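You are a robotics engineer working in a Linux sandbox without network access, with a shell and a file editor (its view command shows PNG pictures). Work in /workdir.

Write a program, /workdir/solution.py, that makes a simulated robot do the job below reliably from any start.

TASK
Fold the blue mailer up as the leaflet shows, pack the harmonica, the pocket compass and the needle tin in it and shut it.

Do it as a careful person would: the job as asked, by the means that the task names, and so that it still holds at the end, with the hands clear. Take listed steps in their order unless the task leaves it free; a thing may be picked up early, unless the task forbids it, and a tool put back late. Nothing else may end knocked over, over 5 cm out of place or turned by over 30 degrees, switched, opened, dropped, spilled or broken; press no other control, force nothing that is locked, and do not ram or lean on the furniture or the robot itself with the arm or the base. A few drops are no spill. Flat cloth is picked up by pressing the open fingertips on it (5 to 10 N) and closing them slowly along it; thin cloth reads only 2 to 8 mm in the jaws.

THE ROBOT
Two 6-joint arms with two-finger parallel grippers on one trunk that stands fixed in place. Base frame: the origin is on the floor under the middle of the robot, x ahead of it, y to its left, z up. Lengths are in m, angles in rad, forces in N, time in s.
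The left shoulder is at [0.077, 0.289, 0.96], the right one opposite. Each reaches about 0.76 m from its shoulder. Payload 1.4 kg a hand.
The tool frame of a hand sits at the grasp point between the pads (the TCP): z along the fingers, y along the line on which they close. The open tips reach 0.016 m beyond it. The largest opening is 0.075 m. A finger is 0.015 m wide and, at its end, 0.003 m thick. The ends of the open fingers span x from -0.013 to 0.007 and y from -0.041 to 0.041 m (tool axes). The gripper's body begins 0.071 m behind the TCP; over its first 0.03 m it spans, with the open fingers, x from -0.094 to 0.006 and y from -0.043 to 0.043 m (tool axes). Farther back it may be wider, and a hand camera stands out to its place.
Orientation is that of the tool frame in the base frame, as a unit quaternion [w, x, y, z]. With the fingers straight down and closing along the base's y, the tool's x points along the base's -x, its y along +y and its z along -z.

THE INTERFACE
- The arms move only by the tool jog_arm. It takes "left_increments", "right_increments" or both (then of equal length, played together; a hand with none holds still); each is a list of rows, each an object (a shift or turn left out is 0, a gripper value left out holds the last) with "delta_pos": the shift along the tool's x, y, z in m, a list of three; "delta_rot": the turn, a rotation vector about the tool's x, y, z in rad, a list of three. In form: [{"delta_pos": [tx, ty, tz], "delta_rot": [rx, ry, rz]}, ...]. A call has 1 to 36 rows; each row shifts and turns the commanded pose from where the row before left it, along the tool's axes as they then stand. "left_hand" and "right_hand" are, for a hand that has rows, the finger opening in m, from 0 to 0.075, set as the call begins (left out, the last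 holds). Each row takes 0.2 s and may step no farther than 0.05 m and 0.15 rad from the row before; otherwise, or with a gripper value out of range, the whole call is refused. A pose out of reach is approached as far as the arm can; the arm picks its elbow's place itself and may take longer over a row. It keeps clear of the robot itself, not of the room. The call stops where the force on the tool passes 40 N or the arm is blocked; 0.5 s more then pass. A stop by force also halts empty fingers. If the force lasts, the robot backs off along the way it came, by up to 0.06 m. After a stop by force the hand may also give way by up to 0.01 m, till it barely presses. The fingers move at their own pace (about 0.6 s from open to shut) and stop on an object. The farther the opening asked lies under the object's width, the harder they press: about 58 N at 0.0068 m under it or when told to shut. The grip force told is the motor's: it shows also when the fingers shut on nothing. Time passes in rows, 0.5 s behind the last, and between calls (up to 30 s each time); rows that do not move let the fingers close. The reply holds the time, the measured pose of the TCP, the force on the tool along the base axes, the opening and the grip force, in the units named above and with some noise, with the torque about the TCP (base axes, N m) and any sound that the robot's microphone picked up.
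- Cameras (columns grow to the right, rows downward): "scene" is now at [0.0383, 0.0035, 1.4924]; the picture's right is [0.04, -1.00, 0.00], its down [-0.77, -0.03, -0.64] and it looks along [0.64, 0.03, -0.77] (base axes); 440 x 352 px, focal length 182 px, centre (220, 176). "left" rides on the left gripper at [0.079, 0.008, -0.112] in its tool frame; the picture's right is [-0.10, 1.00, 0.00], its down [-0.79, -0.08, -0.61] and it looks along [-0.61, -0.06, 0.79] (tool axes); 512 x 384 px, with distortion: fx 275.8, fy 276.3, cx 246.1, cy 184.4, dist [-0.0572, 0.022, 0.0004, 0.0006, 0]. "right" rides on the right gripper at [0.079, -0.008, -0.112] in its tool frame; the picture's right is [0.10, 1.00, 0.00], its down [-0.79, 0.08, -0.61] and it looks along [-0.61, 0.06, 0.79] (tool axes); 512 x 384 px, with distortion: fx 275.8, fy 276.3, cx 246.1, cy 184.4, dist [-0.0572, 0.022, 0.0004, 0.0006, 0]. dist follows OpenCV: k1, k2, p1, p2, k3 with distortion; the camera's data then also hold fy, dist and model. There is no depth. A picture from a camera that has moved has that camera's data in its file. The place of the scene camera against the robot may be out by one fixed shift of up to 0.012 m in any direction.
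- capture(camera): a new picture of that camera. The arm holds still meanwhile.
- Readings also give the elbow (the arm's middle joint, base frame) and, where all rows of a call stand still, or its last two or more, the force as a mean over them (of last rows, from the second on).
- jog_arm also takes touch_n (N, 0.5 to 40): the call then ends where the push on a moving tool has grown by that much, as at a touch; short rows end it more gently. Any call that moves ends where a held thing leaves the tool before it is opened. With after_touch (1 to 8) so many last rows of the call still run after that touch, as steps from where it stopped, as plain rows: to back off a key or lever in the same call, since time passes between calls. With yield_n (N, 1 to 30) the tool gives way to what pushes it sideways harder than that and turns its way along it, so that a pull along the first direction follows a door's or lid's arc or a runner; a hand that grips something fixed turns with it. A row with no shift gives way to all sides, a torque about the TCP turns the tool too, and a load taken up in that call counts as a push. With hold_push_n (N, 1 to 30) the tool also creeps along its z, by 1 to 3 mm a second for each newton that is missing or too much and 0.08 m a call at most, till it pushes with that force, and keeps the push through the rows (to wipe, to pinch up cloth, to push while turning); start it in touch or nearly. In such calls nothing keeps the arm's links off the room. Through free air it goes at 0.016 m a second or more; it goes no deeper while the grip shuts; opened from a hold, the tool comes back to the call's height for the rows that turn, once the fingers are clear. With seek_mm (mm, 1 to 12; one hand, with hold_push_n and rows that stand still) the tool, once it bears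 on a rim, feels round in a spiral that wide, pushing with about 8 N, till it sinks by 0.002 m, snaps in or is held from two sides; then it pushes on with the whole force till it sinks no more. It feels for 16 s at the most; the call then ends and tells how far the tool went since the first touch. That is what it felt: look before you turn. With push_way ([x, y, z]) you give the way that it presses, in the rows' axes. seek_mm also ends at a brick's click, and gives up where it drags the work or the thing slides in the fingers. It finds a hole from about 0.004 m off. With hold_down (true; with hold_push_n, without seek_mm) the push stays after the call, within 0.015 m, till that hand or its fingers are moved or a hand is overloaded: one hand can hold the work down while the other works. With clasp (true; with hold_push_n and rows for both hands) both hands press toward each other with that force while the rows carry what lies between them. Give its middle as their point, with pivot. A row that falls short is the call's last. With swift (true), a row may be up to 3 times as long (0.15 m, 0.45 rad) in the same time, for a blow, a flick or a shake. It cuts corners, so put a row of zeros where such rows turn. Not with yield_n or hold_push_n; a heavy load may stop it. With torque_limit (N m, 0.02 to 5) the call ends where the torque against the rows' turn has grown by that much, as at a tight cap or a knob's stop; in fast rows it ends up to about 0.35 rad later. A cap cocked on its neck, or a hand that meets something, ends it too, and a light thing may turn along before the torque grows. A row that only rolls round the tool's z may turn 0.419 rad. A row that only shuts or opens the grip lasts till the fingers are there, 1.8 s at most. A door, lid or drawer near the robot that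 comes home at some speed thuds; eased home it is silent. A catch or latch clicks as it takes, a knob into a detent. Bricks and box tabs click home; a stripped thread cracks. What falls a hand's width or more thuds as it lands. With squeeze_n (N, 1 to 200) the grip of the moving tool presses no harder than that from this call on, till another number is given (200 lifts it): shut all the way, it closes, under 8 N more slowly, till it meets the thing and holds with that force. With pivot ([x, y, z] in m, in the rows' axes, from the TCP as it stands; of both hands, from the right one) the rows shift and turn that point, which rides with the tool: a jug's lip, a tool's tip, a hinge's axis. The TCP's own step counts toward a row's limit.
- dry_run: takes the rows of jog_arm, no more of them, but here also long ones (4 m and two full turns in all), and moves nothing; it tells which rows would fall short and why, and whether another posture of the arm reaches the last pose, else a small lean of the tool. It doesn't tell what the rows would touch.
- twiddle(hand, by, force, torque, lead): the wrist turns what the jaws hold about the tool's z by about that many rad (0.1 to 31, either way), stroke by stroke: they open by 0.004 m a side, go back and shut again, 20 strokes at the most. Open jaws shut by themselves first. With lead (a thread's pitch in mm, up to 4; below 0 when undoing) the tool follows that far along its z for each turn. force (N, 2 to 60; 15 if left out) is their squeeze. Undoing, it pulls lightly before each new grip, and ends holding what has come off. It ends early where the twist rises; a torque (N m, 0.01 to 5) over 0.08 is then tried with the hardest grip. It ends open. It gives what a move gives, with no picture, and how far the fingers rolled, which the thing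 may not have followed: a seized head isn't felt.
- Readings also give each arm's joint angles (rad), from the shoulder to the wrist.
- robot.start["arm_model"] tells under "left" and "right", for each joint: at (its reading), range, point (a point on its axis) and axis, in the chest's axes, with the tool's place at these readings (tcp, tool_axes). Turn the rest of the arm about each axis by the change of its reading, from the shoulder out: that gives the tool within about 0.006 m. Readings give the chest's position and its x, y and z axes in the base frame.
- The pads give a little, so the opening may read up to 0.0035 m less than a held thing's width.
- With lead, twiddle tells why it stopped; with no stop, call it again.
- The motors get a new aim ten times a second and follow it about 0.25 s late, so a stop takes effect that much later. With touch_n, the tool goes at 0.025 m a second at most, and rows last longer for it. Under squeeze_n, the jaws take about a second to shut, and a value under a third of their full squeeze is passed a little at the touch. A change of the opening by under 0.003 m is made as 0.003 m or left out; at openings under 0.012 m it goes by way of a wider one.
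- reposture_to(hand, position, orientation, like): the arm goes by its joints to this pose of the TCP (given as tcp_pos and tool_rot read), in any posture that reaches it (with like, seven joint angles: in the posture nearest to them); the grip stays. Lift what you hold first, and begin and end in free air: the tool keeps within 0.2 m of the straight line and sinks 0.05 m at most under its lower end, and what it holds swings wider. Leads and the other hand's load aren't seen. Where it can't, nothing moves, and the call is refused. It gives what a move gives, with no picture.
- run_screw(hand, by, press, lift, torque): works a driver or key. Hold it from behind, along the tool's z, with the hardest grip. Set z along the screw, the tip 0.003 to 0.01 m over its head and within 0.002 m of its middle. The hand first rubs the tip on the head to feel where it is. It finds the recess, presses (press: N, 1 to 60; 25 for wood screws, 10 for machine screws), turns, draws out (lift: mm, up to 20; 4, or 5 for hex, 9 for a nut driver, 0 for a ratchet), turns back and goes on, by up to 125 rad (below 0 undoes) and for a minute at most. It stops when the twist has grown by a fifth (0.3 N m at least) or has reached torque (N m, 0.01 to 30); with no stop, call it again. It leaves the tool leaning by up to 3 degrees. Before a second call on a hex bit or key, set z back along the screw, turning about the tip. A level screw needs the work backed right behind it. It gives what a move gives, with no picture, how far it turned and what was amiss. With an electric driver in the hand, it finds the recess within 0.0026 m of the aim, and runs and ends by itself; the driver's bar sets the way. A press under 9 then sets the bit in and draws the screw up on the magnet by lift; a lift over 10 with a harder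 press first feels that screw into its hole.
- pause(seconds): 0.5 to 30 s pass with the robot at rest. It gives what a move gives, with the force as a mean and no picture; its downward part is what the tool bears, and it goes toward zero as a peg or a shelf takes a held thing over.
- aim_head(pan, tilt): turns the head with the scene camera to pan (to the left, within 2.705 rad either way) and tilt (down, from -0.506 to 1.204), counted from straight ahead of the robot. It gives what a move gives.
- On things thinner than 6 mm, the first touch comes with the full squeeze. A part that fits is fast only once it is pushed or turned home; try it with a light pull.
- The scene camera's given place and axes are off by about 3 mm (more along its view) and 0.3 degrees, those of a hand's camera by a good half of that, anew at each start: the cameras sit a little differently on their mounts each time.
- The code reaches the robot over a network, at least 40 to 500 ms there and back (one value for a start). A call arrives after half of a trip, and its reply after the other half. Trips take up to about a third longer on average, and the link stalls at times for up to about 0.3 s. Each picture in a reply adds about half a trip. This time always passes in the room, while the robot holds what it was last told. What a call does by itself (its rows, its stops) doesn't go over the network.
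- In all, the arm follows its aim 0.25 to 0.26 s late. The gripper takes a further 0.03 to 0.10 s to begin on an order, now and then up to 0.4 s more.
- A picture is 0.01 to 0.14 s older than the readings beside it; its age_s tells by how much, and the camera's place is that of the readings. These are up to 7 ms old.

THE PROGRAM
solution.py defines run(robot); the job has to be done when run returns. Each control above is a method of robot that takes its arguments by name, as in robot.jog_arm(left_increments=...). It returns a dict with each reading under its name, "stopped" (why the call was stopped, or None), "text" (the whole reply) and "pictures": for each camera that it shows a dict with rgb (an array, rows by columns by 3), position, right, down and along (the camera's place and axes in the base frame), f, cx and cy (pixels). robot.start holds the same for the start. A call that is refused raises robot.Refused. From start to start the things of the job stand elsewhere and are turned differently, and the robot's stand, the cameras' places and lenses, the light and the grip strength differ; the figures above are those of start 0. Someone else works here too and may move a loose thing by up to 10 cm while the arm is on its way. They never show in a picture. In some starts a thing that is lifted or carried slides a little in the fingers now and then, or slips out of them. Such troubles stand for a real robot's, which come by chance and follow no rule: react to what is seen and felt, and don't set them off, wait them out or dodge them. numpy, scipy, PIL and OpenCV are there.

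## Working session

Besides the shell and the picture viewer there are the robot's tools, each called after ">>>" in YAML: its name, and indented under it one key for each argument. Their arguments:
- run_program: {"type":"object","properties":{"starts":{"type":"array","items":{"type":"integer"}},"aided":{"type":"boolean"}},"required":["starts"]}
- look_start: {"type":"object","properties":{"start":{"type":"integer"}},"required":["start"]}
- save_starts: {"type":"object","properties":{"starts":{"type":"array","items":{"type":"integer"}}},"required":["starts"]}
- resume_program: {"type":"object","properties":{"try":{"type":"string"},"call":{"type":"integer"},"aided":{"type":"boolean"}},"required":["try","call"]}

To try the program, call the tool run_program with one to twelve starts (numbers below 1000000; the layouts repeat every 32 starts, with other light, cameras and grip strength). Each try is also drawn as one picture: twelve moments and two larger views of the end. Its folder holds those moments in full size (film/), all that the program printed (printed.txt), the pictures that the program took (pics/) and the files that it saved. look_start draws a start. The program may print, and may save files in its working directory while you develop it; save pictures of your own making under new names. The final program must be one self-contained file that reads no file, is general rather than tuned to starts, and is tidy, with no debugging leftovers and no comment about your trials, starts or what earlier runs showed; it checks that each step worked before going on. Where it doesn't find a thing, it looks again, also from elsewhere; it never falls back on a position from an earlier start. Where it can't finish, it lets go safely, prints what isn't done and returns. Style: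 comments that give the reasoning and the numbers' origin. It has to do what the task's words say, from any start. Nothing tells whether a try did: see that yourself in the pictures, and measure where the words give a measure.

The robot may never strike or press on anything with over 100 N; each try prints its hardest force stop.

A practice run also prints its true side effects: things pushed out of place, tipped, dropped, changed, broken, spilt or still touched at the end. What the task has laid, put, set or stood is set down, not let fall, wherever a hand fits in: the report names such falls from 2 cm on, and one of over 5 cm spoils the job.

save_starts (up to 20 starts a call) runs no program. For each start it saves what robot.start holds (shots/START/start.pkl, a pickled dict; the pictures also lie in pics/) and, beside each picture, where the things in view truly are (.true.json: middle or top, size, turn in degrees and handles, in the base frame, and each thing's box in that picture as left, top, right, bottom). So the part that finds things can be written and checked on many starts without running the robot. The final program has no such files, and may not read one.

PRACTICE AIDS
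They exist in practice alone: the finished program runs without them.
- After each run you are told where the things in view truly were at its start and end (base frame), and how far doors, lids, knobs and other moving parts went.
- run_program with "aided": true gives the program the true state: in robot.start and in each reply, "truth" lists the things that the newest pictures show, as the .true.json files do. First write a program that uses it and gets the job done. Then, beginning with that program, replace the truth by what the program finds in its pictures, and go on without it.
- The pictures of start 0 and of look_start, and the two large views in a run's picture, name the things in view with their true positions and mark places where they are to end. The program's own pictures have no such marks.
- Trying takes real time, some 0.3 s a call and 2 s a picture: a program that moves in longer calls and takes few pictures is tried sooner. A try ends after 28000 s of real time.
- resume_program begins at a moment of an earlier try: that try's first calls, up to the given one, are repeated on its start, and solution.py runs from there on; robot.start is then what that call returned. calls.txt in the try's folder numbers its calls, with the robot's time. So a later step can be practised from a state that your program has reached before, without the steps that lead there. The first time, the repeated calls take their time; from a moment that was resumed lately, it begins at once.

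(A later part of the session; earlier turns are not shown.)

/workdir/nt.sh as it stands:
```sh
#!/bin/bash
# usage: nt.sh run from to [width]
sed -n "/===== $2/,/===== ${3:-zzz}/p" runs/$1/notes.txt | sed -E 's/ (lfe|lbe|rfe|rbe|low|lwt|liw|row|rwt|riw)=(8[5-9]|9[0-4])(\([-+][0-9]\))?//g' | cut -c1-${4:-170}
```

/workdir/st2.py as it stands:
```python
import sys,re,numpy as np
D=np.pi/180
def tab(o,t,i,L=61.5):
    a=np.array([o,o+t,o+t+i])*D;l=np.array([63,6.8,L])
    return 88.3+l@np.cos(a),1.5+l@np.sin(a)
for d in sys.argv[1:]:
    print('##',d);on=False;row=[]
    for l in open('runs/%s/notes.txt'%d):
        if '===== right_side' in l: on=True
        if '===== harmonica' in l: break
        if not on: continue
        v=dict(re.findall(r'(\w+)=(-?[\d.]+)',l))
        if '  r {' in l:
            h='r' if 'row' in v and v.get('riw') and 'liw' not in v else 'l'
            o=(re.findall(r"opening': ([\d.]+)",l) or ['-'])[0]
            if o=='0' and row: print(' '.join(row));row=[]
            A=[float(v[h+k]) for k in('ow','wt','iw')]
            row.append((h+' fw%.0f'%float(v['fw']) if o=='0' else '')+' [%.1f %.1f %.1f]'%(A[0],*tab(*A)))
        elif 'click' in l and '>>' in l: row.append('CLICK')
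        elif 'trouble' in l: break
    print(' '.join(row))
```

```bash
cd /workdir && cat dev/q_job.py dev/e5.py dev/e1.py
```

```text
class Job(Folder):
    """The steps of the leaflet. Each one ends with a check, and can be run again from what a failed try has left."""

    def fold_of(self, *names):
        self.measure(None, *self.arms, loose=names, doubt=45)
        return self.box.folds[names[0]]

    def check(self, name, least):
        if self.fold_of(name) < least:
            raise Trouble('the %s stands at %.0f degrees only' % (name, self.box.folds[name]))

    def lay_out(self):
        self.clear_table()
        self.place_blank()

    def start_flap(self, holder, spot, panel, name, edge, moment):
        """Get a flat flap off the table, pressing harder on its edge with each try."""
        if self.box.folds[name] > 9:
            return
        self.hold(holder, spot, panel)
        for attempt in range(4):
            self.lift(self.body.other(holder), name, edge, moment, end_on=12 + attempt)
            if self.fold_of(name) > 9:
                return self.unhold(holder)
        raise Trouble('the %s does not come off the table' % name)

    def start_front(self):
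        """Raise the front wall so far that the shut fingers get under it later, while the floor is easy to hold."""
        left, right = self.arms
        self.start_flap(left, (-5, 25), 'floor', FRONT, (-114.3, 25), 0.24)
        if self.box.folds[FRONT] <= 21:
            self.hold(left, (15, 25), force=18, brace=2)
            self.tilt_up(right, FRONT, (-105, 25), 50)
            self.check(FRONT, 21)
            self.unhold(left)

    def fold_back(self):
        left, right = self.arms
        if self.box.folds[BACK] < 20:
            self.start_flap(right, (165, 0), LID, TUCK, (271.2, 0), 0.2)
        self.hold(right, (-20, 0), force=19, brace=0, lean=42)
        if self.box.folds[BACK] < 20:
            self.raise_lid(left)
        self.push_wall(left, BACK, 0, 148, 35, 10)
        self.unhold(right)
        self.check(BACK, 72)

    def fold_front(self):
        left, right = self.arms
        self.hold(left, (22, 36), force=20, brace=2, lean=-4, pitch=24, via=(-0.022, 0.01, 0.085))
        self.push_wall(right, FRONT, -22, 142, 56, 0)
        self.unhold(left, via=(-0.022, 0.01, 0.1))
        self.check(FRONT, 76)

    def fold_ears(self, arm):
        """The other hand turns the mailer's lid away from the robot, so that each hand has a side, and holds it."""
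        holder = self.body.other(arm)
        self.pinch_front(holder)
        self.move_to(holder, self.lengthwise)
        self.press_down(holder)
        for name in (arm.hand + ' front ear', arm.hand + ' back ear'):
            if self.box.folds[name] < 60:
                self.push_flap(arm, name)
                self.check(name, 55)
        self.let_go(holder)

    def fold_side(self, arm):
        """A side that stands by itself at the start of a further try has latched unheard."""
        holder, outer = self.body.other(arm), arm.hand + ' outer wall'
        second, standing = holder.hand + ' outer wall' in self.fast, self.box.folds[outer] > 84
        if second:
            self.pinch_side(holder)
            self.move_to(holder, self.lengthwise)
        else:
            self.pinch_ear(holder)
        self.press_down(holder)
        if self.box.folds[outer] < 25:
            self.tilt_up(arm, outer, (0, 203 * arm.side), 88, pitch=15, holder=holder)
        if not second:
            self.right_front(arm)
        clicked = self.roll_in(arm)
        self.let_go(holder)
        self.check(outer, 78)
        if not clicked and not standing:
            raise Trouble('the %s side has not clicked home' % arm.hand)
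        self.box = self.box.folded({name: 90 for name in (FRONT, BACK, arm.hand + ' front ear', arm.hand + ' back ear')})
        self.fast |= {arm.hand + name for name in (' outer wall', ' wall top', ' inner wall', ' front ear', ' back ear')}
        if second:
            self.fast |= {FRONT, BACK}

    def put_in(self, thing, *place):
        """Pack a thing; first bring the mailer back if it has strayed from where both hands reach into it."""
        self.aside(*self.arms)
        self.measure(None, *self.arms)
        away = self.box.state()[:3] - self.lengthwise
        if np.linalg.norm(away[:2]) > 0.03 or abs(away[2]) > 10:
            holder = self.left if away[1] > 0 else self.right
            self.pinch_side(holder)
            self.move_to(holder, self.lengthwise)
            self.let_go(holder, back=0.09)
            self.aside(holder)
            self.measure(None, *self.arms)
        self.pack(thing, *place)

    def fold_wing(self, arm):
        holder, name = self.body.other(arm), arm.hand + ' lid wing'
        if self.box.folds[name] < 65:
            self.pinch_tuck(holder)
            self.push_flap(arm, name)
            self.check(name, 65)
            self.let_go(holder)

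    def fold_tuck(self):
        """The left hand draws the mailer to where its wrist turns farthest, and bends the flap there."""
        left, right = self.arms
        self.pinch_tuck(left, np.clip(self.box.folds[TUCK], 16, 45))
        self.move_to(left, (max(0.42, self.table.edge + 0.08), 0.05, 0), rounds=0)
        self.back_up(right)
        self.bend_tuck(left)
        self.let_go(left)
        self.aside(left)
        self.check(TUCK, 28)

    def shut(self):
        left, right = self.arms
        if self.box.folds[LID] < 65:
            self.back_up(right)
            self.close_lid(left)
            self.aside(left, right)
            self.check(LID, 65)
        height = self.press_lid(left)
        print('   lid height %.1f' % (height * 1e3))
        self.aside(left)
        self.check(LID, 72)

    def steps(self):
        """What each step is to do, the creases that it works on, and the call."""
        (left, right), (harmonica, compass, tin) = self.arms, self.things
        return [('finding the blank and the things', [], self.take_stock),
                ('laying the blank out', [], self.lay_out),
                ('raising the front wall', [FRONT], self.start_front),
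                ('folding the back wall', [BACK, LID, TUCK], self.fold_back),
                ('folding the front wall', [FRONT], self.fold_front),
                *(('folding the %s ears' % arm.hand, [arm.hand + ' front ear', arm.hand + ' back ear'], self.fold_ears, arm)
                  for arm in (right, left)),
                *(('rolling the %s side in' % arm.hand, [arm.hand + name for name in (' outer wall', ' wall top', ' inner wall')], self.fold_side, arm)
                  for arm in (right, left)),
                ('packing the harmonica', [], self.put_in, harmonica, 23, 0, 12, 19),
                ('packing the pocket compass', [], self.put_in, compass, -18, -26, 22),
                ('packing the needle tin', [], self.put_in, tin, -18, 30, 22),
                ('folding the left lid wing', ['left lid wing'], self.fold_wing, left),
                ('folding the right lid wing', ['right lid wing'], self.fold_wing, right),
                ('folding the tuck flap', [LID, TUCK], self.fold_tuck),
                ('shutting the lid', [LID, TUCK], self.shut)]

    def withdraw(self):
        """Stop pushing, put down what is carried, let go of the card and take both hands away."""
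        for arm in self.arms:
            arm.relax()
        self.body.rest(*self.arms, rows=3)
        if self.grip and self.holds(self.grip[1], self.grip[0]):
            self.put_away(self.box.cloud()[:, :2])
        self.grip = None
        for arm in self.arms:
            arm.load = Arm.load
            if arm.pose()[0][2] < TABLE + 0.2:
                with contextlib.suppress(Trouble):
                    self.let_go(arm, 0.075 if arm.pose()[0][2] > TABLE + 0.11 else min(0.075, arm.gap + 0.016))
        self.aside(*self.arms)

    def insist(self, creases, step, *args):
        """Run a step; where it fails, withdraw, look at the mailer afresh and run it again, four times in all."""
        for attempt in range(4):
            try:
                if attempt and self.table:
                    self.measure(None, *self.arms, loose=creases, doubt=45, shift=0.05)
                return step(*args)
            except (Trouble, self.robot.Refused) as error:
                trouble = error
                TROUBLED(error)
            for _ in range(2):
                with contextlib.suppress(Trouble, self.robot.Refused):
                    self.withdraw()
                    break
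        raise Trouble(trouble)
SHOW=('fw','bw','l','tf','llw','rlw')
_rest=Body.rest
def rest(s,*a,**k):
    _rest(s,*a,**k)
    if caller(2,1)=='seat' and ROBOT.truth:
        h=a[0].hand[0];JJ.look(a[0]);A=a[0];Q=JJ.box.frame()[0].T
        note('  r',k,' '.join('%s=%.1f'%(short(n),v) for n,v in tfolds().items() if short(n) in('fw','bw',*(h+x for x in('ow','wt','iw')))),'grip',A.grip,'gap %.1f'%(A.gap*1e3),JJ.box.local(A.pose(tip=np.array((4,0,15))*MM)[0]),'lean %.1f'%(np.arcsin((Q@A.pose()[1][:,1])[2])/DEG*A.side),'F',Q@A.force)
Body.rest=rest
def main(J):
    global JJ,WATCHING;JJ=J
    WATCHING=['close_lid','bend_tuck'] if ROBOT.start.get('truth') else None
    if J.done<9:
        J.fold_side(J.right);checkpoint(J,'right_side')
        global SKIP,SEATS
        keep_,SEATS,SKIP=SEATS,SEATS[:1],True
        try: J.fold_side(J.left)
        except Trouble as e: TROUBLED(e)
        SEATS,SKIP=keep_,False
        J.withdraw();J.measure(None,*J.arms,loose=['left outer wall','left wall top','left inner wall'],doubt=45,shift=0.05)
        J.fold_side(J.left)
    else:
        for name,(_,_,f,*a) in list(zip(NAMES,J.steps()))[J.done:]:
            note('=====',name);f(*a);J.done+=1;checkpoint(J,name)
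SHOW=('fw','bw','l','tf','llw','rlw')
_rest=Body.rest
def rest(s,*a,**k):
    _rest(s,*a,**k)
    if caller(2,1)=='seat' and ROBOT.truth:
        h=a[0].hand[0];JJ.look(a[0]);A=a[0];Q=JJ.box.frame()[0].T
        note('  r',k,' '.join('%s=%.1f'%(short(n),v) for n,v in tfolds().items() if short(n) in('fw','bw',*(h+x for x in('ow','wt','iw')))),'grip',A.grip,'gap %.1f'%(A.gap*1e3),JJ.box.local(A.pose(tip=np.array((4,0,15))*MM)[0]),'lean %.1f'%(np.arcsin((Q@A.pose()[1][:,1])[2])/DEG*A.side),'F',Q@A.force)
Body.rest=rest
def main(J):
    global JJ,WATCHING;JJ=J
    WATCHING=['close_lid','bend_tuck'] if ROBOT.start.get('truth') else None
    steps(J)
```

```bash
cd /workdir && cat dev/m_work.py dev/x_util.py dev/log.py
```

```text
TIP = (0, 0, 14)   # between the fingers' ends (mm, tool axes)
FLEX = 0.2 * MM    # how far the fingertips give per newton without the joints' readings showing it


class Finger:
    """A point of a hand (mm, tool axes) that pushes card along stations: (point, orientation, push, ways of yielding).
    It keeps the further push that was needed along each of these ways, between the least and the most given for it."""

    def __init__(self, arm, tip, most, least=None):
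        self.arm, self.tip, self.most = arm, tip, np.array(most, float)
        self.least = -self.most if least is None else np.array(least, float)
        self.extra = np.zeros(len(most))

    def way(self, stations=()):
        way = Way(self.arm, self.tip)
        for point, rot, push, ways in stations:
            push = six(push) + self.extra @ [six(w) for w in ways]
            way.to(point + FLEX * push[:3], rot, push=push)
        return way

    def make_up(self, ways):
        wanted = self.extra + 0.8 * self.arm.lacking(*ways)
        if ((wanted < self.least) | (wanted > self.most)).any():   # a push that can't grow mustn't be counted on
            wanted = self.extra + 0.8 * np.array([self.arm.lacking(way)[0] for way in ways])
        self.extra = np.clip(wanted, self.least, self.most)


class Worker:
    """The robot at the table: what it knows of the scene, how it looks, and how it gets about."""

    def __init__(self, robot):
        self.robot = robot
        self.body = Body(robot)
        self.left, self.right = self.arms = self.body.arms
        self.eyes = {arm: Camera(robot.start, arm.hand, arm) for arm in self.arms}
        self.eyes[None] = Camera(robot.start, 'scene')
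        self.box = self.table = None
        self.things = things_to_pack()
        self.fast = set()   # creases that the folded sides hold

    # ---- getting about

    def obstacles(self, but=None, lowest=0.0):
        clouds = [np.zeros((1, 3))] + [thing.cloud() for thing in self.things if thing.pos is not None and thing is not but]
        clouds += [self.table.cloud] if self.table else []
        clouds = np.vstack(clouds + ([self.box.cloud()] if self.box else []))
        return cKDTree(clouds[(clouds[:, 2] > TABLE + lowest) | (clouds[:, 2] == 0)])

    @staticmethod
    def gaps(tree, balls):
        """How far balls are from these obstacles, and from the plate that the arms stand on."""
        plate = np.linalg.norm(np.maximum(balls[..., [0, 2]] - (0.153, 0.93), 0), axis=-1)
        return np.minimum(tree.query(balls[..., :3], distance_upper_bound=0.09)[0], plate) - balls[..., 3]

    def travel(self, arm, pos, rot, tip=(0, 0, 0), opening=None):
        """Take a hand through free air to a pose. Where the direct way passes close by something, try detours
        that back out from the start and come in to the goal from above, from the side or from the robot."""
        tree, other, way = self.obstacles(), self.body.other(arm).balls(), Way(arm, tip)
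        goal = arm.posture(pos, rot, way.tip)
        widest = max(arm.gap, opening or 0)
        ends, random = [(q, *arm.pose(q)) for q in (way.q, goal)], np.random.default_rng(0)

        def judge(shifts):
            postures = [arm.chain.solve(at + shift, axes, q, 0.05, rounds=6)[0] for (q, at, axes), shift in zip(ends, shifts) if shift.any()]
            balls = np.array([arm.balls(q, widest) for q in [way.q] + arm.between([way.q, *postures, goal])])
            gaps = np.minimum(self.gaps(tree, balls), balls[..., 2] - balls[..., 3] - TABLE + 0.008)
            gaps = np.minimum(gaps.min(1), [room_between(b, other) - 0.008 for b in balls])
            # 30 mm are wanted, as the hand trails its aim; near the ends, only as much as can be won there.
            rows = np.arange(len(gaps))
            lack = np.maximum(np.minimum(0.03, np.minimum(gaps[0] + 0.006 * rows, gaps[-1] + 0.006 * rows[::-1])) - gaps, 0)
            return lack.max() + 0.1 * lack.sum() + 1e-4 * len(gaps), ((gaps > 0.004) | (lack < 0.004)).all(), shifts, postures + [goal]

        def detour(axes, most):
            return unit(random.random(4) ** 3 @ [-axes[:, 2], UP, (0, arm.side, 0), (-1, 0, 0)]) * random.uniform(0.03, most)

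        best = judge(np.zeros((2, 3)))
        for attempt in range(300):
            if best[1] and best[0] < 0.007 + 2e-4 * attempt:
                break
            if attempt > 10 and attempt % 2:
                shifts = best[2] + random.normal(0, 0.03, (2, 3))
            else:
                shifts = np.array([detour(axes, min(0.3, 0.13 + 0.003 * attempt)) * (random.random() < 0.8) for _, _, axes in ends])
            best = min(best, judge(shifts), key=lambda judged: (not judged[1], judged[0]))
        else:
            raise Trouble('the %s hand finds no free way' % arm.hand)
        if attempt > 70: print('   travel', arm.hand, attempt, best[:2], caller())
        self.body.follow(way.through(best[3]), openings=None if opening is None else {arm: opening})

    def aside(self, *arms):
        """Out of the head's view of the table's middle, with the hand's camera turned to it."""
        for arm in arms:
            pos = np.array([0.30, 0.33 * arm.side, 0.97])
            if np.linalg.norm(arm.pose(arm.q_aim)[0] - pos) > 0.005:
                self.travel(arm, pos, rot_z(-20 * arm.side) @ DOWN)

    def steer(self, tracks, chunk=2, astray=np.inf):
        """Take fingers along their stations together, making up for their lag after every few."""
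        for first in range(0, len(next(iter(tracks.values()))), chunk):
            self.body.follow(*(finger.way(stations[first:first + chunk]) for finger, stations in tracks.items()))
            WATCH(self, tracks, first)
            for finger, stations in tracks.items():
                if np.linalg.norm(finger.arm.lag()[:3]) > astray:
                    return False
                finger.make_up(stations[first:first + chunk][-1][3])
        return True

    def ease(self, arm):
        """Stop pushing, where the hand now is."""
        self.body.follow(Way(arm, arm.tip / MM).by(-arm.lag()[:3], push=np.zeros(6), rows=2))

    def let_go(self, arm, opening=0.03, back=0.06):
        self.ease(arm)
        self.body.rest(arm, rows=2, opening=opening, squeeze_n=200)
        way = Way(arm)
        self.body.follow(way.by(-back * way.rot[:, 2], speed=0.015))

    def hand(self, arm, lean=0.0, pitch=0.0):
        """A hand's orientation, square to the mailer: its wrist leans to its own side and pitches toward the robot."""
        return rot_z((self.box.yaw + 45) % 90 - 45) @ rot_x(-lean * arm.side) @ rot_y(-pitch) @ DOWN

    @staticmethod
    def bearing(arm, point):
        """Direction (degrees) and distance of a point from the arm's foot."""
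        away = point[:2] - arm.chain.point[0, :2]
        return np.arctan2(away[1], away[0]) / DEG, np.linalg.norm(away)

    def outreach(self, arm, point):
        """Fingers down with the camera toward the arm's foot, pitched as far as the reach needs."""
        yaw, distance = self.bearing(arm, point)
        return rot_z(yaw) @ rot_y(-np.interp(distance, (0.40, 0.63, 0.72), (5, 42, 60))) @ DOWN

    # ---- looking

    def look(self, arm=None):
        camera = self.eyes[arm]
        return View(camera, self.robot.capture(camera=camera.name)['pictures'][camera.name], self.arms)

    def look_from(self, arm, pos, rot):
        self.travel(arm, np.array(pos), rot, opening=0.075)
        self.body.settle(arm, within=3 * MM, rounds=1)
        return self.look(arm)

    def look_over(self, arm):
        """Three views from high up that together show this hand's half of the table."""
        return [self.look_from(arm, (x, y * arm.side, z), rot_z(yaw * arm.side) @ rot_y(-pitch) @ DOWN)
                for x, y, z, yaw, pitch in ((0.27, 0.30, 1.0, 12, -8), (0.42, 0.22, 1.0, -10, 12), (0.38, 0.32, 0.98, 18, 3))]

    def survey(self):
        """Find the flat blank, and use its known outline to calibrate the arms and the cameras."""
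        for camera in self.eyes.values():
            camera.error = np.zeros(6)
        for arm in self.arms:
            arm.correct(np.zeros(12))
        self.aside(*self.arms)
        self.robot.aim_head(pan=0.0, tilt=1.05)
        views, high = [self.look()], []
        box, share = search_flat(views[0], (0.43, 0.0), 0.3, np.arange(-180, 180, 4))
        if share < 0.6:
            raise Trouble('no flat blue blank in sight')
        self.box = box = refine(box, views, doubts_of(0.02, 5), box, (8, 6, 4), slack=0)
        middle = box.point((45, 0, 0))
        for arm in self.arms:
            for x, y, z, yaw, pitch, lean in [(0.32, 0.14, 0.93, -35, 0, 0), (0.26, 0.05, 0.88, -15, 10, 0), (0.30, 0.0, 0.90, 0, 20, 25),
                                              (0.42, 0.16, 0.90, -80, 10, 0), (0.46, 0.14, 0.90, -100, 0, -15), (0.40, 0.14, 0.84, -90, 45, 0),
                                              (0.36, 0.20, 0.84, -60, 25, 0), (0.36, 0.0, 0.84, 0, 10, 45), (0.30, -0.05, 0.95, 20, 10, 30)]:
                rot = rot_x(-lean * arm.side) @ rot_z(yaw * arm.side) @ rot_y(-pitch) @ DOWN
                pos = np.array([x + (middle[0] - 0.47) / 2, y * arm.side + middle[1] / 2, z])
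                if arm.reaches(pos, rot):
                    views.append(self.look_from(arm, pos, rot))
                    align(views[-1], box)
            high += self.look_over(arm)
            self.aside(arm)
        box = calibrate(box, views)
        for view in high:
            view.place()
            mark_edges(view, box, 6)
        self.box = calibrate(box, views + high)
        misses = np.concatenate([view.miss for view in views[1:]])
        print('   calibration: median miss %.2f px, %d marks' % (np.median(np.abs(misses)), len(misses)))
        if np.median(np.abs(misses)) > 0.8:
            raise Trouble('the pictures of the blank do not agree')
        for arm in self.arms:
            tie_fingertips([view for view in views if view.camera.arm is arm])
        for view in views + high:
            view.place()
        return views[1:] + high

    def measure(self, *arms, loose=(), doubt=24, shift=5 * MM):
        """Fit the mailer anew to pictures by these hands (None: the head). Loose creases may be far from where
        they are expected; if much wood is seen where the mailer should be, search farther."""
        views, prior = [self.look(arm) for arm in arms], self.box
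        flat = {name for name in CREASES if prior.point(PANELS[name].outline, name)[:, 2].max() < TABLE + 0.001}
        creases = {name: doubt if name in loose else 0 if name in self.fast | flat else 6 if prior.folds[name] > 10 else 3 for name in CREASES}
        doubts = doubts_of(shift, shift / (2.5 * MM), creases)
        self.box = refine(scan(prior, views, doubts), views, doubts, prior)
        wood, covered = sum(view.misfit(self.box) for view in views)
        MEASURED(self, views, prior, doubts, wood / max(covered, 1))
        if wood > (0.2 if FRONT in self.fast else 0.1) * covered and shift < 0.05:   # packed things look like wood
            self.box = prior
            self.measure(*dict.fromkeys((*arms, None)), loose=loose, doubt=doubt, shift=0.05)

import sys as _sys
np.set_printoptions(precision=1,suppress=True,linewidth=200)
SHOW=();VERBOSE=False;KEEP=True;WATCHING=None;_kept=[0]
def C(a): return np.cos(a*DEG)
def S(a): return np.sin(a*DEG)
def caller(skip=2,n=2):
    f=_sys._getframe(skip);who=[]
    while f and len(who)<n and f.f_code.co_name not in('main','run'):
        if f.f_code.co_name not in('approach','fold_of','<lambda>','measure','bend','steer','follow','rest','steps','dry','step','row'): who.append(f.f_code.co_name)
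        f=f.f_back
    return '<'.join(who)
def show(arm,tag='',M=None):
    p,R=arm.pose(tip=arm.tip);Q=M.frame()[0].T if M else np.eye(3);lag=arm.lag()
    print(tag,arm.hand[0],'at',M.local(p) if M else p*1000,'lag',Q@lag[:3]*1000,Q@lag[3:]/DEG,'push',Q@arm.push[:3],'F',Q@arm.force,'gap %.1f'%(arm.gap*1000))
def short(k): return ''.join(w[0] for w in k.split())
def tfolds(): return {t['name'][12:]:t['now'] for t in ROBOT.truth.values() if 'now' in t and t['name'].startswith('blue mailer ')}
def ang(*names):
    T={short(k):v for k,v in tfolds().items()}
    return ' '.join('%s=%.0f'%(n,T[n]) for n in (names or T) if n in T and (names or abs(T[n])>2))
def tmailer(M):
    m=ROBOT.truth['blue mailer']
    y=(m['yaw']+90-M.yaw+90)%180-90+M.yaw
    return Mailer(m['centre'][0],m['centre'][1],y,{**M.folds,**tfolds()})
def overlay(view,M,name=None,k=2):
    im=cv2.resize(view.rgb[:,:,::-1].copy(),None,fx=k,fy=k,interpolation=cv2.INTER_CUBIC)
    for n,p in PANELS.items():
        e=np.roll(p.outline,-1,axis=0)
        rim=np.concatenate([np.linspace(a,b,6,endpoint=False) for a,b in zip(p.outline,e)])
        px=view.project(M.point(rim+UP*CARD/2,n))
        cv2.polylines(im,[np.round((np.clip(px,-3e3,3e3)+.5)*k*8-4).astype(np.int32)],True,(0,255,255),1,cv2.LINE_AA,3)
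    if view.marks is not None:
        for p in view.marks[2]: cv2.circle(im,tuple(np.round((p+.5)*k*8-4).astype(int).tolist()),10,(0,0,255),-1,cv2.LINE_AA,3)
    if view.camera.arm: im=im[::-1,::-1].copy()
    if name: cv2.imwrite(name,im)
    return im
def note(*a):
    with open('notes.txt','a') as o: print(ROBOT.n,*a,file=o)
def MEASURED(J,views,prior,doubts,misfit):
    M=J.box
    if not ROBOT.truth:
        note('M',caller(),'%.0f %.0f %.1f'%(M.x*1e3,M.y*1e3,M.yaw),' '.join('%s=%.0f'%(short(k),v) for k,v in M.folds.items() if abs(v)>3),'misfit %.2f'%misfit)
        if KEEP: keep('m%04d'%ROBOT.n,dict(views=views,prior=prior,doubts=doubts,est=M,truth=None,who=caller()))
        return
    T=tmailer(M);off=getattr(J,'off',np.zeros(2));T=T.moved(T.x+off[0],T.y+off[1],T.yaw)
    e=M.state()-T.state();p=prior.state()-T.state()
    note('M',caller(),'err %.0f %.0f %.1f (prior %.0f %.0f %.1f)'%(e[0]*1e3,e[1]*1e3,e[2],p[0]*1e3,p[1]*1e3,p[2]),
         ' '.join('%s=%.0f%s'%(short(k),T.folds[k],'(%+.0f)'%d if abs(d)>2.5 else '') for k,d in zip(CREASES,e[3:]) if abs(T.folds[k])>3 or abs(d)>2.5),'misfit %.2f'%misfit)
    if KEEP: keep('m%04d'%ROBOT.n,dict(views=views,prior=prior,doubts=doubts,est=M,truth=T,who=caller()))
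def WATCH(J,tracks,first):
    if not WATCHING or not any(w in caller(2,4) for w in WATCHING): return
    arm=list(tracks)[0].arm;J.look(arm);Q=J.box.frame()[0].T
    note('  w',first,ang(*SHOW),'box',(J.box.local(tmailer(J.box).point((0,0,0))+np.r_[J.off,0])[:2]).round(),'%.1f'%(ROBOT.truth['blue mailer']['centre'][2]*1e3-741),*['| at %s push %s lag %s'%(J.box.local(f.arm.pose(tip=f.arm.tip)[0]).round().astype(int),Q@f.arm.push[:3],(Q@f.arm.lag()[:3]*1e3).round().astype(int)) for f in tracks])
NAMES='take_stock lay_out start_front fold_back fold_front right_ears left_ears right_side left_side harmonica compass tin left_wing right_wing tuck shut'.split()
def steps(J,last=None):
    for i,(text,*step) in list(enumerate(J.steps()))[getattr(J,'done',0):]:
        name=NAMES[i];note('=====',name)
        J.insist(*step);J.done=i+1
        checkpoint(J,name)
        if name==last: break
def TROUBLED(e):
    t='%d trouble: %s @ %s'%(ROBOT.n,e,'<'.join('%s:%d'%(f.name,f.lineno) for f in _tb.extract_tb(e.__traceback__)[:0:-1]));note(t)
    import builtins;builtins.print(t[:150])
def IN_HAND(J,thing,view,score,ahead,pos,way):
    t=''
    if thing.name in ROBOT.truth: t='true %.1f z %.1f tilt %s'%((tthing(J,thing)[0]-pos[:2])@way[:2]*1e3,(ROBOT.truth[thing.name]['centre'][2]-pos[2])*1e3,ROBOT.truth[thing.name].get('tilt'))
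    note('H',thing.name,'%.2f %.1f'%(score,ahead*1e3),t)
def IN_BOX(J,thing,view,score,seen,yaw):
    t=''
    if thing.name in ROBOT.truth: t='true %s'%tmailer(J.box).local(np.array(ROBOT.truth[thing.name]['centre']))
    note('B',thing.name,'%.2f'%score,J.box.local(np.r_[seen,TABLE])[:2],yaw,t)
    if KEEP: keep('b%04d'%ROBOT.n,dict(view=view,box=J.box,name=thing.name))
CHEAT=False
def tthing(J,thing):
    t=ROBOT.truth[thing.name];pos=np.array(t['centre'][:2])+getattr(J,'off',0)
    if thing.round: return pos-0.003*rot_z(t['yaw']+90)[:2,0],wrap(t['yaw']+90)
    return pos,(t['yaw']+90)%180-90
_spot,_find=Packer.spot,Packer.find_things
def _spot2(J,arm,thing):
    J.before=thing.pos,thing.yaw;_spot(J,arm,thing)
    if thing.round and thing.pos is not None and thing.name in ROBOT.truth: note('   loop err',wrap(thing.yaw-tthing(J,thing)[1]))
def _find2(J,things,views,tints):
    _find(J,things,views,tints)
    if ROBOT.truth:
        if not hasattr(J,'off'): J.off=np.array([J.box.x,J.box.y])-ROBOT.truth['blue mailer']['centre'][:2];note('off',J.off*1e3)
        note('F',*[(short(t.name),None if t.pos is None else ((t.pos-tthing(J,t)[0])*1e3).round()) for t in things if t.name in ROBOT.truth])
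    if KEEP: keep('f%04d'%ROBOT.n,dict(views=views,box=J.box,truth={t.name:tthing(J,t) for t in things if t.name in ROBOT.truth}))
    if CHEAT and ROBOT.truth:
        for t in things: t.pos,t.yaw=tthing(J,t)
Packer.spot,Packer.find_things=_spot2,_find2
def SPOTTED(J,thing,view,score,pos,yaw):
    T=tthing(J,thing) if thing.name in ROBOT.truth else None
    note('S',thing.name,'%.2f'%score,*(((pos-T[0])*1e3,0 if thing.round else round((yaw-T[1]+90)%180-90)) if T else (pos*1e3,yaw)))
    if KEEP: keep('s%04d'%ROBOT.n,dict(view=view,box=J.box,name=thing.name,before=J.before,truth=T))

import pickle as _pickle, base64 as _b64, zlib as _zlib, traceback as _tb
class Logged:
    """dev only: counts calls"""
    def __init__(s, robot, n=0):
        s.r = robot; s.start = robot.start; s.Refused = robot.Refused; s.n = n; s.last = robot.start; s.truth = {}
    def __getattr__(s, n):
        if n.startswith('__'): raise AttributeError(n)
        f = getattr(s.r, n)
        def g(**k):
            s.n += 1
            r = f(**k); s.last = r
            for t in r.get('truth', []): s.truth[t['name']] = t
            if 'left_ft_force' in r:
                import sys
                f_ = sys._getframe(1); who = []
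                while f_ and len(who) < 12:
                    if f_.f_code.co_name not in ('send', 'follow', 'run', '<genexpr>'): who.append('%s:%d' % (f_.f_code.co_name, f_.f_lineno))
                    if f_.f_code.co_name in ('main', 'work'): break
                    f_ = f_.f_back
                with open('log.txt', 'a') as o:
                    o.write('%d %.1f %s%s L%s %.1f R%s %.1f %s\n' % (s.n, r['t'], 'l' * ('left_increments' in k), 'r' * ('right_increments' in k), np.round(r['left_ft_force']).astype(int), r['left_finger_gap'] * 1e3,
                            np.round(r['right_ft_force']).astype(int), r['right_finger_gap'] * 1e3, '<'.join(who[:3])))
            return r
        return g
def _dump(o):
    if isinstance(o, (Arm, Body, Camera, Mailer, Chain, Job)) or type(o).__name__ in ('Thing',):
        return o
class _P(_pickle.Pickler):
    def persistent_id(s, o):
        if isinstance(o, Logged): return 'robot'
        if isinstance(o, type) and globals().get(o.__name__) is o and o.__module__ == __name__: return 'cls:' + o.__name__
class _U(_pickle.Unpickler):
    def persistent_load(s, k):
        return s.robot if k == 'robot' else globals()[k[4:]]
def checkpoint(job, name):
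    import io
    job.body.reply = None
    f = io.BytesIO(); _P(f).dump(job)
    n = job.body.robot.n
    open('state_%s.txt' % name, 'w').write('%d %s' % (n, _b64.b64encode(_zlib.compress(f.getvalue())).decode()))
    note('== checkpoint', name, 't', job.body.robot.last.get('t'))
def keep(name,obj):
    import io
    f=io.BytesIO();_P(f).dump(obj);open(name+'.pk','wb').write(f.getvalue())
def load(path):
    import io
    u=_U(io.BytesIO(open(path,'rb').read()));u.robot=None;return u.load()
def _gs(s):
    d={k:v for k,v in s.__dict__.items() if k not in('blueness','cardness','tints')};d['rgb']=cv2.imencode('.png',s.rgb)[1];d['hidden']=cv2.imencode('.png',s.hidden)[1];return d
def _ss(s,d):
    s.__dict__.update(d);s.rgb=cv2.imdecode(d['rgb'],1)
    if 'hidden' in d: s.hidden=cv2.imdecode(d['hidden'],0)
View.__getstate__=_gs;View.__setstate__=_ss
def run(robot):
    import io
    if RESUME:
        raw, tries = robot, []
        for entry in RESUME:
            n, blob = entry.split()
            robot = Logged(raw, int(n))
            u = _U(io.BytesIO(_zlib.decompress(_b64.b64decode(blob)))); u.robot = robot
            job = u.load()
            tries.append((sum(np.linalg.norm(a.read_pos - raw.start[a.hand + '_tcp_pos']) for a in job.arms) if 'left_tcp_pos' in raw.start else 0, job, robot))
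        _, job, robot = min(tries, key=lambda t: t[0])
    else:
        robot = Logged(robot); job = Job(robot)
    global ROBOT; ROBOT = robot
    global print
    import builtins;_print=builtins.print
    def print(*a,file=None,**k):
        if file is None: note(*a)
        else: _print(*a,file=file,**k)
    try: main(job)
    except Trouble as e:
        t='TROUBLE %s @ %s'%(e,'<'.join('%s:%d'%(f.name,f.lineno) for f in _tb.extract_tb(e.__traceback__)[:1:-1]));note(t);_print(t)
    else: _print('all steps done')
```

>>> resume_program:
  try: "078_start48"
  call: 647
  aided: true

```text
start 48: the program ran to its end; ended at 1144 s after 311 calls; force stops 0; side effects: none; picture: runs/081_start48/film.png
truly, at the start (base frame, m): blue mailer middle [0.473, 0.192, 0.741], turned 62.0 degrees; harmonica middle [0.329, -0.192, 0.748], turned -104.0 degrees; blue mailer inside top [0.47, 0.194, 0.743], turned 62.0 degrees; pocket compass middle [0.464, -0.249, 0.748], turned 54.0 degrees; needle tin middle [0.355, 0.456, 0.748], turned 107.0 degrees; blue mailer lid middle [0.328, 0.27, 0.741], turned to -0.0 degrees (shut 90.0, open 0.0); blue mailer left lid wing middle [0.281, 0.182, 0.741], turned to 0.0 degrees (shut 90.0, open 0.0); blue mailer back wall middle [0.4, 0.232, 0.741], turned to -0.0 degrees (shut 90.0, open 0.0); blue mailer left back ear middle [0.35, 0.136, 0.741], turned to 0.0 degrees (shut 90.0, open 0.0); blue mailer tuck flap middle [0.26, 0.307, 0.741], turned to -0.0 degrees (shut 90.0, open 0.0); blue mailer left inner wall middle [0.384, 0.026, 0.741], turned to -0.0 degrees (shut 90.0, open 0.0); blue mailer left wall top middle [0.4, 0.056, 0.741], turned to -0.0 degrees (shut 90.0, open 0.0); blue mailer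 left outer wall middle [0.416, 0.087, 0.741], turned to -0.0 degrees (shut 90.0, open 0.0); blue mailer right lid wing middle [0.376, 0.358, 0.741], turned to 0.0 degrees (shut 90.0, open 0.0); blue mailer right back ear middle [0.452, 0.326, 0.741], turned to 0.0 degrees (shut 90.0, open 0.0); blue mailer right outer wall middle [0.53, 0.298, 0.741], turned to -0.0 degrees (shut 90.0, open 0.0)
truly, at the end (base frame, m): blue mailer middle [0.413, 0.026, 0.741], turned -90.0 degrees; harmonica middle [0.351, -0.378, 0.748], turned 165.0 degrees; blue mailer inside top [0.417, 0.026, 0.743], turned -90.0 degrees; pocket compass middle [0.565, -0.247, 0.748], turned 53.0 degrees; blue mailer right wall top middle [0.412, -0.059, 0.804], turned to 93.5 degrees (shut 90.0, open 0.0); blue mailer left wall top middle [0.413, 0.111, 0.804], turned to 94.7 degrees (shut 90.0, open 0.0); blue mailer left front ear middle [0.384, 0.111, 0.772], turned to 89.4 degrees (shut 90.0, open 0.0); blue mailer right front ear middle [0.383, -0.059, 0.772], turned to 89.4 degrees (shut 90.0, open 0.0); blue mailer left inner wall middle [0.413, 0.107, 0.773], turned to 84.6 degrees (shut 90.0, open 0.0); blue mailer left outer wall middle [0.413, 0.115, 0.773], turned to 89.6 degrees (shut 90.0, open 0.0); blue mailer right inner wall middle [0.412, -0.055, 0.773], turned to 85.8 degrees (shut 90.0, open 0.0); blue mailer right outer wall middle [0.412, -0.063, 0.773], turned to 89.6 degrees (shut 90.0, open 0.0); blue mailer front wall middle [0.361, 0.026, 0.773], turned to 89.4 degrees (shut 90.0, open 0.0); blue mailer right lid wing middle [0.47, -0.074, 0.854], turned to 0.5 degrees (shut 90.0, open 0.0); blue mailer left lid wing middle [0.471, 0.126, 0.854], turned to 1.0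 degrees (shut 90.0, open 0.0); blue mailer lid middle [0.471, 0.026, 0.854], turned to -8.3 degrees (shut 90.0, open 0.0)
truly, parts that move: blue mailer lid turns from 90 (shut) to 0 (open) degrees: -0 at the start, -8.3 to -0 on the way, -8.3 at the end; blue mailer left lid wing turns from 90 (shut) to 0 (open) degrees: 0 at the start, 0 to 1.3 on the way, 1 at the end; blue mailer back wall turns from 90 (shut) to 0 (open) degrees: -0 at the start, -0 to 90.9 on the way, 90.1 at the end; blue mailer left back ear turns from 90 (shut) to 0 (open) degrees: 0 at the start, 0 to 90 on the way, 89.5 at the end; blue mailer tuck flap turns from 90 (shut) to 0 (open) degrees: -0 at the start, -0 to 22.6 on the way, 22.4 at the end; blue mailer left inner wall turns from 90 (shut) to 0 (open) degrees: -0 at the start, -0.2 to 109.5 on the way, 84.6 at the end; blue mailer left wall top turns from 90 (shut) to 0 (open) degrees: -0 at the start, -0.1 to 99.6 on the way, 94.7 at the end; blue mailer left outer wall turns from 90 (shut) to 0 (open) degrees: -0 at the start, -2.1 to 90.4 on the way, 89.6 at the end
878 trouble: the left side has not clicked home @ fold_side:2060
all steps done
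```

>>> resume_program:
  try: "078_start60"
  call: 1139
  aided: true

```text
start 60: the program ran to its end; ended at 1652 s after 213 calls; force stops 0; side effects: none; picture: runs/082_start60/film.png
truly, at the start (base frame, m): blue mailer middle [0.519, 0.011, 0.741], turned 83.0 degrees; harmonica middle [0.355, -0.327, 0.748], turned -129.0 degrees; blue mailer inside top [0.515, 0.012, 0.743], turned 83.0 degrees; pocket compass middle [0.52, -0.293, 0.748], turned -138.0 degrees; needle tin middle [0.358, 0.244, 0.748], turned 135.0 degrees; blue mailer tuck flap middle [0.279, 0.042, 0.741], turned to -0.0 degrees (shut 90.0, open 0.0); blue mailer lid middle [0.356, 0.032, 0.741], turned to -0.0 degrees (shut 90.0, open 0.0); blue mailer right lid wing middle [0.369, 0.131, 0.741], turned to 0.0 degrees (shut 90.0, open 0.0); blue mailer back wall middle [0.437, 0.022, 0.741], turned to -0.0 degrees (shut 90.0, open 0.0); blue mailer right back ear middle [0.452, 0.128, 0.741], turned to 0.0 degrees (shut 90.0, open 0.0); blue mailer left lid wing middle [0.343, -0.067, 0.741], turned to 0.0 degrees (shut 90.0, open 0.0); blue mailer left back ear middle [0.425, -0.085, 0.741], turned to 0.0 degrees (shut 90.0, open 0.0); blue mailer right outer wall middle [0.534, 0.13, 0.741], turned to -0.0 degrees (shut 90.0, open 0.0); copper shield can middle [0.405, -0.62, 0.773], turned -90.0 degrees; blue mailer right wall top middle [0.539, 0.165, 0.741], turned to -0.0 degrees (shut 90.0, open 0.0); blue mailer right inner wall middle [0.543, 0.199, 0.741], turned to -0.0 degrees (shut 90.0, open 0.0)
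truly, at the end (base frame, m): blue mailer left wall top middle [0.42, 0.127, 0.804], turned to 92.4 degrees (shut 90.0, open 0.0); blue mailer left outer wall middle [0.42, 0.131, 0.773], turned to 89.6 degrees (shut 90.0, open 0.0); blue mailer left inner wall middle [0.42, 0.124, 0.774], turned to 86.9 degrees (shut 90.0, open 0.0); blue mailer left lid wing middle [0.422, 0.117, 0.779], turned to 96.0 degrees (shut 90.0, open 0.0); blue mailer right wall top middle [0.42, -0.043, 0.804], turned to 91.9 degrees (shut 90.0, open 0.0); blue mailer lid middle [0.421, 0.042, 0.802], turned to 91.5 degrees (shut 90.0, open 0.0); blue mailer front wall middle [0.368, 0.042, 0.773], turned to 89.2 degrees (shut 90.0, open 0.0); copper shield can middle [0.405, -0.62, 0.773], turned -90.0 degrees; blue mailer right outer wall middle [0.42, -0.046, 0.773], turned to 89.6 degrees (shut 90.0, open 0.0); blue mailer right inner wall middle [0.42, -0.039, 0.774], turned to 87.4 degrees (shut 90.0, open 0.0); blue mailer right lid wing middle [0.422, -0.031, 0.779], turned to 99.1 degrees (shut 90.0, open 0.0); blue mailer back wall middle [0.471, 0.042, 0.773], turned to 91.2 degrees (shut 90.0, open 0.0); silvered amplifier tube middle [0.527, -0.632, 0.79], turned -90.0 degrees; silvered amplifier tube middle [0.593, -0.599, 0.79], turned -90.0 degrees; copper shield can middle [0.405, -0.71, 0.773], turned -90.0 degrees
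truly, parts that move: blue mailer tuck flap turns from 90 (shut) to 0 (open) degrees: -0 at the start, -0 to 115.5 on the way, 88.1 at the end; blue mailer lid turns from 90 (shut) to 0 (open) degrees: -0 at the start, -4.4 to 91.5 on the way, 91.5 at the end; blue mailer right lid wing turns from 90 (shut) to 0 (open) degrees: 0 at the start, 0 to 165.7 on the way, 99.1 at the end; blue mailer back wall turns from 90 (shut) to 0 (open) degrees: -0 at the start, -0 to 91.2 on the way, 91.2 at the end; blue mailer right back ear turns from 90 (shut) to 0 (open) degrees: 0 at the start, 0 to 89.4 on the way, 89.4 at the end; blue mailer left lid wing turns from 90 (shut) to 0 (open) degrees: 0 at the start, 0 to 96.3 on the way, 96 at the end; blue mailer left back ear turns from 90 (shut) to 0 (open) degrees: 0 at the start, 0 to 89.5 on the way, 89.5 at the end; blue mailer right outer wall turns from 90 (shut) to 0 (open) degrees: -0 at the start, -0 to 89.6 on the way, 89.6 at the end
all steps done
```

```bash
cd /workdir && python3 st2.py 081_start48; ./nt.sh 082_start60 right_wing "" 200 | head -120
```

```text
## 081_start48

1139 ===== right_wing
1146 M pinch<pinch_tuck err 3 -2 -0.4 (prior 5 1 -0.1) fw=90 bw=90 tf=14(-6) llw=96(+8) misfit 0.15
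1156    pinch tuck flap left 2.0
1162 M push_flap<fold_wing err 2 -3 -0.8 (prior 1 -2 -0.4) fw=90 bw=89 l=-4 tf=15 llw=96(+8) misfit 0.06
1199 M check<fold_wing err 3 -2 -0.2 (prior -3 -2 -0.8) fw=90 bw=89 l=-3 tf=14 llw=96(+11) rlw=99 misfit 0.05
1202 == checkpoint right_wing t 1485.7
1202 ===== tuck
1209 M pinch<pinch_tuck err 3 -1 -0.4 (prior 3 -2 -0.2) fw=90 bw=89 tf=14(-5) llw=96(+9) rlw=99 misfit 0.14
1219    pinch tuck flap left 2.0
1227 M back_up<fold_tuck err 2 0 -0.5 (prior -9 9 1.0) fw=90 bw=89 l=-2(+3) tf=14(-8) llw=96(+7) rlw=99(-6) misfit 0.02
1234   w 0 fw=90 bw=89 l=-2 tf=83 llw=96 rlw=99 box [-4.  3.] 5.0 | at [ 45  37 166] push [ 0.  0. -4.] lag [ 7 -2  1]
1243 M check<fold_tuck err -1 -2 0.0 (prior 3 -2 0.5) fw=90 bw=89 tf=47(+20) llw=96(+11) rlw=99(+7) misfit 0.09
1243 == checkpoint tuck t None
1243 ===== shut
1248 M back_up<shut err -1 -1 -0.0 (prior -1 -2 0.0) fw=90 bw=89 tf=47(+21) llw=96(+11) rlw=99(+4) misfit 0.02
1259 M close_lid<shut err 2 -2 -0.4 (prior -1 -1 -0.0) fw=90 bw=89 tf=47 llw=96(+8) rlw=99(+4) misfit 0.08
1266   w 0 fw=90 bw=90 l=3 tf=53 llw=96 rlw=99 box [-2.  2.] 0.0 | at [ 13  11 191] push [-0.5 -0.  -0.8] lag [ 7 -3 -5]
1268   w 2 fw=90 bw=90 l=4 tf=64 llw=96 rlw=99 box [-2.  2.] 0.0 | at [ 10  11 183] push [ 0.1  0.  -3. ] lag [ 5 -3 -1]
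1270   w 4 fw=90 bw=90 l=4 tf=72 llw=96 rlw=99 box [-2.  2.] 0.0 | at [  8  10 177] push [ 1.   0.  -3.8] lag [ 4 -2  0]
1272   w 6 fw=90 bw=90 l=2 tf=78 llw=96 rlw=99 box [-2.  2.] 0.0 | at [ 10  10 175] push [ 1.9  0.  -3.5] lag [-1 -2 -3]
1274   w 8 fw=90 bw=90 l=2 tf=85 llw=96 rlw=99 box [-2.  2.] 1.0 | at [ 10  11 169] push [ 2.3 -0.  -3.8] lag [-3 -3 -4]
1276   w 10 fw=90 bw=90 l=1 tf=91 llw=96 rlw=99 box [-2.  2.] 1.0 | at [ 10  10 165] push [ 2.7  0.  -4.3] lag [-4 -2 -5]
1278   w 12 fw=90 bw=90 l=1 tf=110 llw=96 rlw=99 box [-2.  2.] 0.0 | at [ 14  12 154] push [ 3. -0. -5.] lag [-6 -4  1]
1280   w 14 fw=90 bw=90 l=4 tf=116 llw=96 rlw=99 box [-2.  2.] 1.0 | at [ 13  12 148] push [ 2.9 -0.  -4.3] lag [-3 -4  2]
1282   w 40 fw=90 bw=90 l=3 tf=116 llw=96 rlw=99 box [-2.  2.] 1.0 | at [ 12  10 149] push [ 2.2 -0.  -3.8] lag [ 2 -2 -5]
1284   w 0 fw=90 bw=90 l=7 tf=116 llw=96 rlw=99 box [-2.  2.] 0.0 | at [  7  11 146] push [ 2.6 -0.  -5.1] lag [ 0 -3 -6]
1286   w 2 fw=90 bw=90 l=12 tf=116 llw=96 rlw=99 box [-2.  2.] 0.0 | at [ -2  11 141] push [ 2.3  0.  -5.2] lag [ 1 -3 -7]
1288   w 4 fw=90 bw=91 l=18 tf=116 llw=96 rlw=99 box [-2.  2.] 0.0 | at [-11  11 135] push [ 2.4 -0.  -5.3] lag [ 3 -3 -7]
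1290   w 6 fw=90 bw=91 l=26 tf=116 llw=96 rlw=99 box [-2.  2.] 0.0 | at [-19  11 126] push [ 2.7 -0.  -5.3] lag [ 5 -3 -4]
1292   w 8 fw=90 bw=91 l=31 tf=115 llw=96 rlw=99 box [-1.  2.] 0.0 | at [-26  12 118] push [ 3.2  0.  -5. ] lag [ 6 -4 -4]
1294   w 10 fw=90 bw=91 l=35 tf=116 llw=96 rlw=99 box [1. 2.] 0.0 | at [-27  11 112] push [ 3.7  0.  -4.7] lag [ 2 -3 -5]
1296   w 12 fw=90 bw=91 l=40 tf=116 llw=96 rlw=99 box [1. 2.] 0.0 | at [-31  11 105] push [ 4.  -0.  -4.7] lag [ 2 -3 -7]
1298   w 14 fw=90 bw=91 l=46 tf=116 llw=96 rlw=99 box [1. 2.] 0.0 | at [-34  12  98] push [ 4.3 -0.  -5.1] lag [ 3 -4 -7]
1300   w 16 fw=90 bw=91 l=50 tf=116 llw=96 rlw=99 box [1. 2.] 0.0 | at [-36  12  91] push [ 4.5  0.  -5.5] lag [ 3 -4 -6]
1302   w 18 fw=90 bw=91 l=53 tf=116 llw=96 rlw=99 box [2. 2.] 0.0 | at [-37  12  87] push [ 4.8 -0.  -6. ] lag [ 3 -4 -7]
1304   w 20 fw=90 bw=91 l=56 tf=116 llw=96 rlw=99 box [2. 2.] 0.0 | at [-38  12  82] push [ 5.2 -0.  -6.8] lag [ 3 -4 -9]
1305    >> 1589.7 stopped in row 2 (left hand): the held thing left the tool; the commanded pose is now the measured one
1308   w 22 fw=90 bw=90 l=76 tf=113 llw=96 rlw=99 box [4. 3.] 0.0 | at [-39  15  60] push [ 5.8 -0.  -7.9] lag [ 4 -7  6]
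1310   w 24 fw=90 bw=90 l=76 tf=116 llw=96 rlw=99 box [4. 3.] 0.0 | at [-38  14  59] push [ 5.5  0.  -5.7] lag [ 2 -6  2]
1312   w 26 fw=90 bw=90 l=77 tf=116 llw=96 rlw=99 box [4. 3.] 0.0 | at [-38  15  59] push [ 5.6  0.  -5.6] lag [ 2 -7  2]
1314   w 48 fw=88 bw=91 l=74 tf=106 llw=96 rlw=99 box [3. 3.] 0.0 | at [-2 15 81] push [-0.9  0.  -2.3] lag [ 0 -7  5]
1316   w 54 fw=89 bw=90 l=73 tf=102 llw=96 rlw=99 box [-5.  4.] 0.0 | at [-6 12 83] push [-2.5 -0.  -0.2] lag [ 4 -4  4]
1318   w 66 fw=89 bw=91 l=73 tf=102 llw=96 rlw=99 box [-6.  4.] 0.0 | at [-9 12 83] push [-2.4 -0.   0.4] lag [ 7 -4  4]
1320   w 0 fw=89 bw=91 l=82 tf=96 llw=96 rlw=99 box [-7.  3.] 0.0 | at [-14  12  73] push [-2.2  0.  -1. ] lag [10 -4  8]
1322   w 2 fw=89 bw=91 l=86 tf=94 llw=96 rlw=99 box [-7.  3.] 0.0 | at [-14  12  70] push [-1.7  0.  -0. ] lag [ 8 -4  5]
1324   w 4 fw=89 bw=91 l=91 tf=89 llw=96 rlw=99 box [-7.  3.] 0.0 | at [-14  12  66] push [-1.1 -0.   0.3] lag [ 8 -4  3]
1326   w 6 fw=89 bw=91 l=92 tf=88 llw=96 rlw=99 box [-7.  3.] 0.0 | at [-14  13  64] push [-0.2 -0.   0.1] lag [ 7 -5 -1]
1328   w 8 fw=89 bw=91 l=92 tf=88 llw=96 rlw=99 box [-7.  3.] 0.0 | at [-13  13  63] push [ 1.4  0.  -1.6] lag [ 7 -5 -2]
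1335 M check<shut err -0 1 0.2 (prior 7 -4 -2.4) fw=89 bw=91 l=92(+6) tf=88(-6) llw=96(+9) rlw=99(+4) misfit 0.02
1341 M hold<press_lid err -1 1 0.3 (prior -0 1 0.2) fw=89 bw=91 l=92(+3) tf=88(-5) llw=96(+9) rlw=99(+4) misfit 0.04
1348    lid height 61.4
1352 M check<shut err 1 1 0.3 (prior -1 1 0.3) fw=89 bw=91 l=92(+5) tf=88(-6) llw=96(+9) rlw=99(+4) misfit 0.02
1352 == checkpoint shut t None
```

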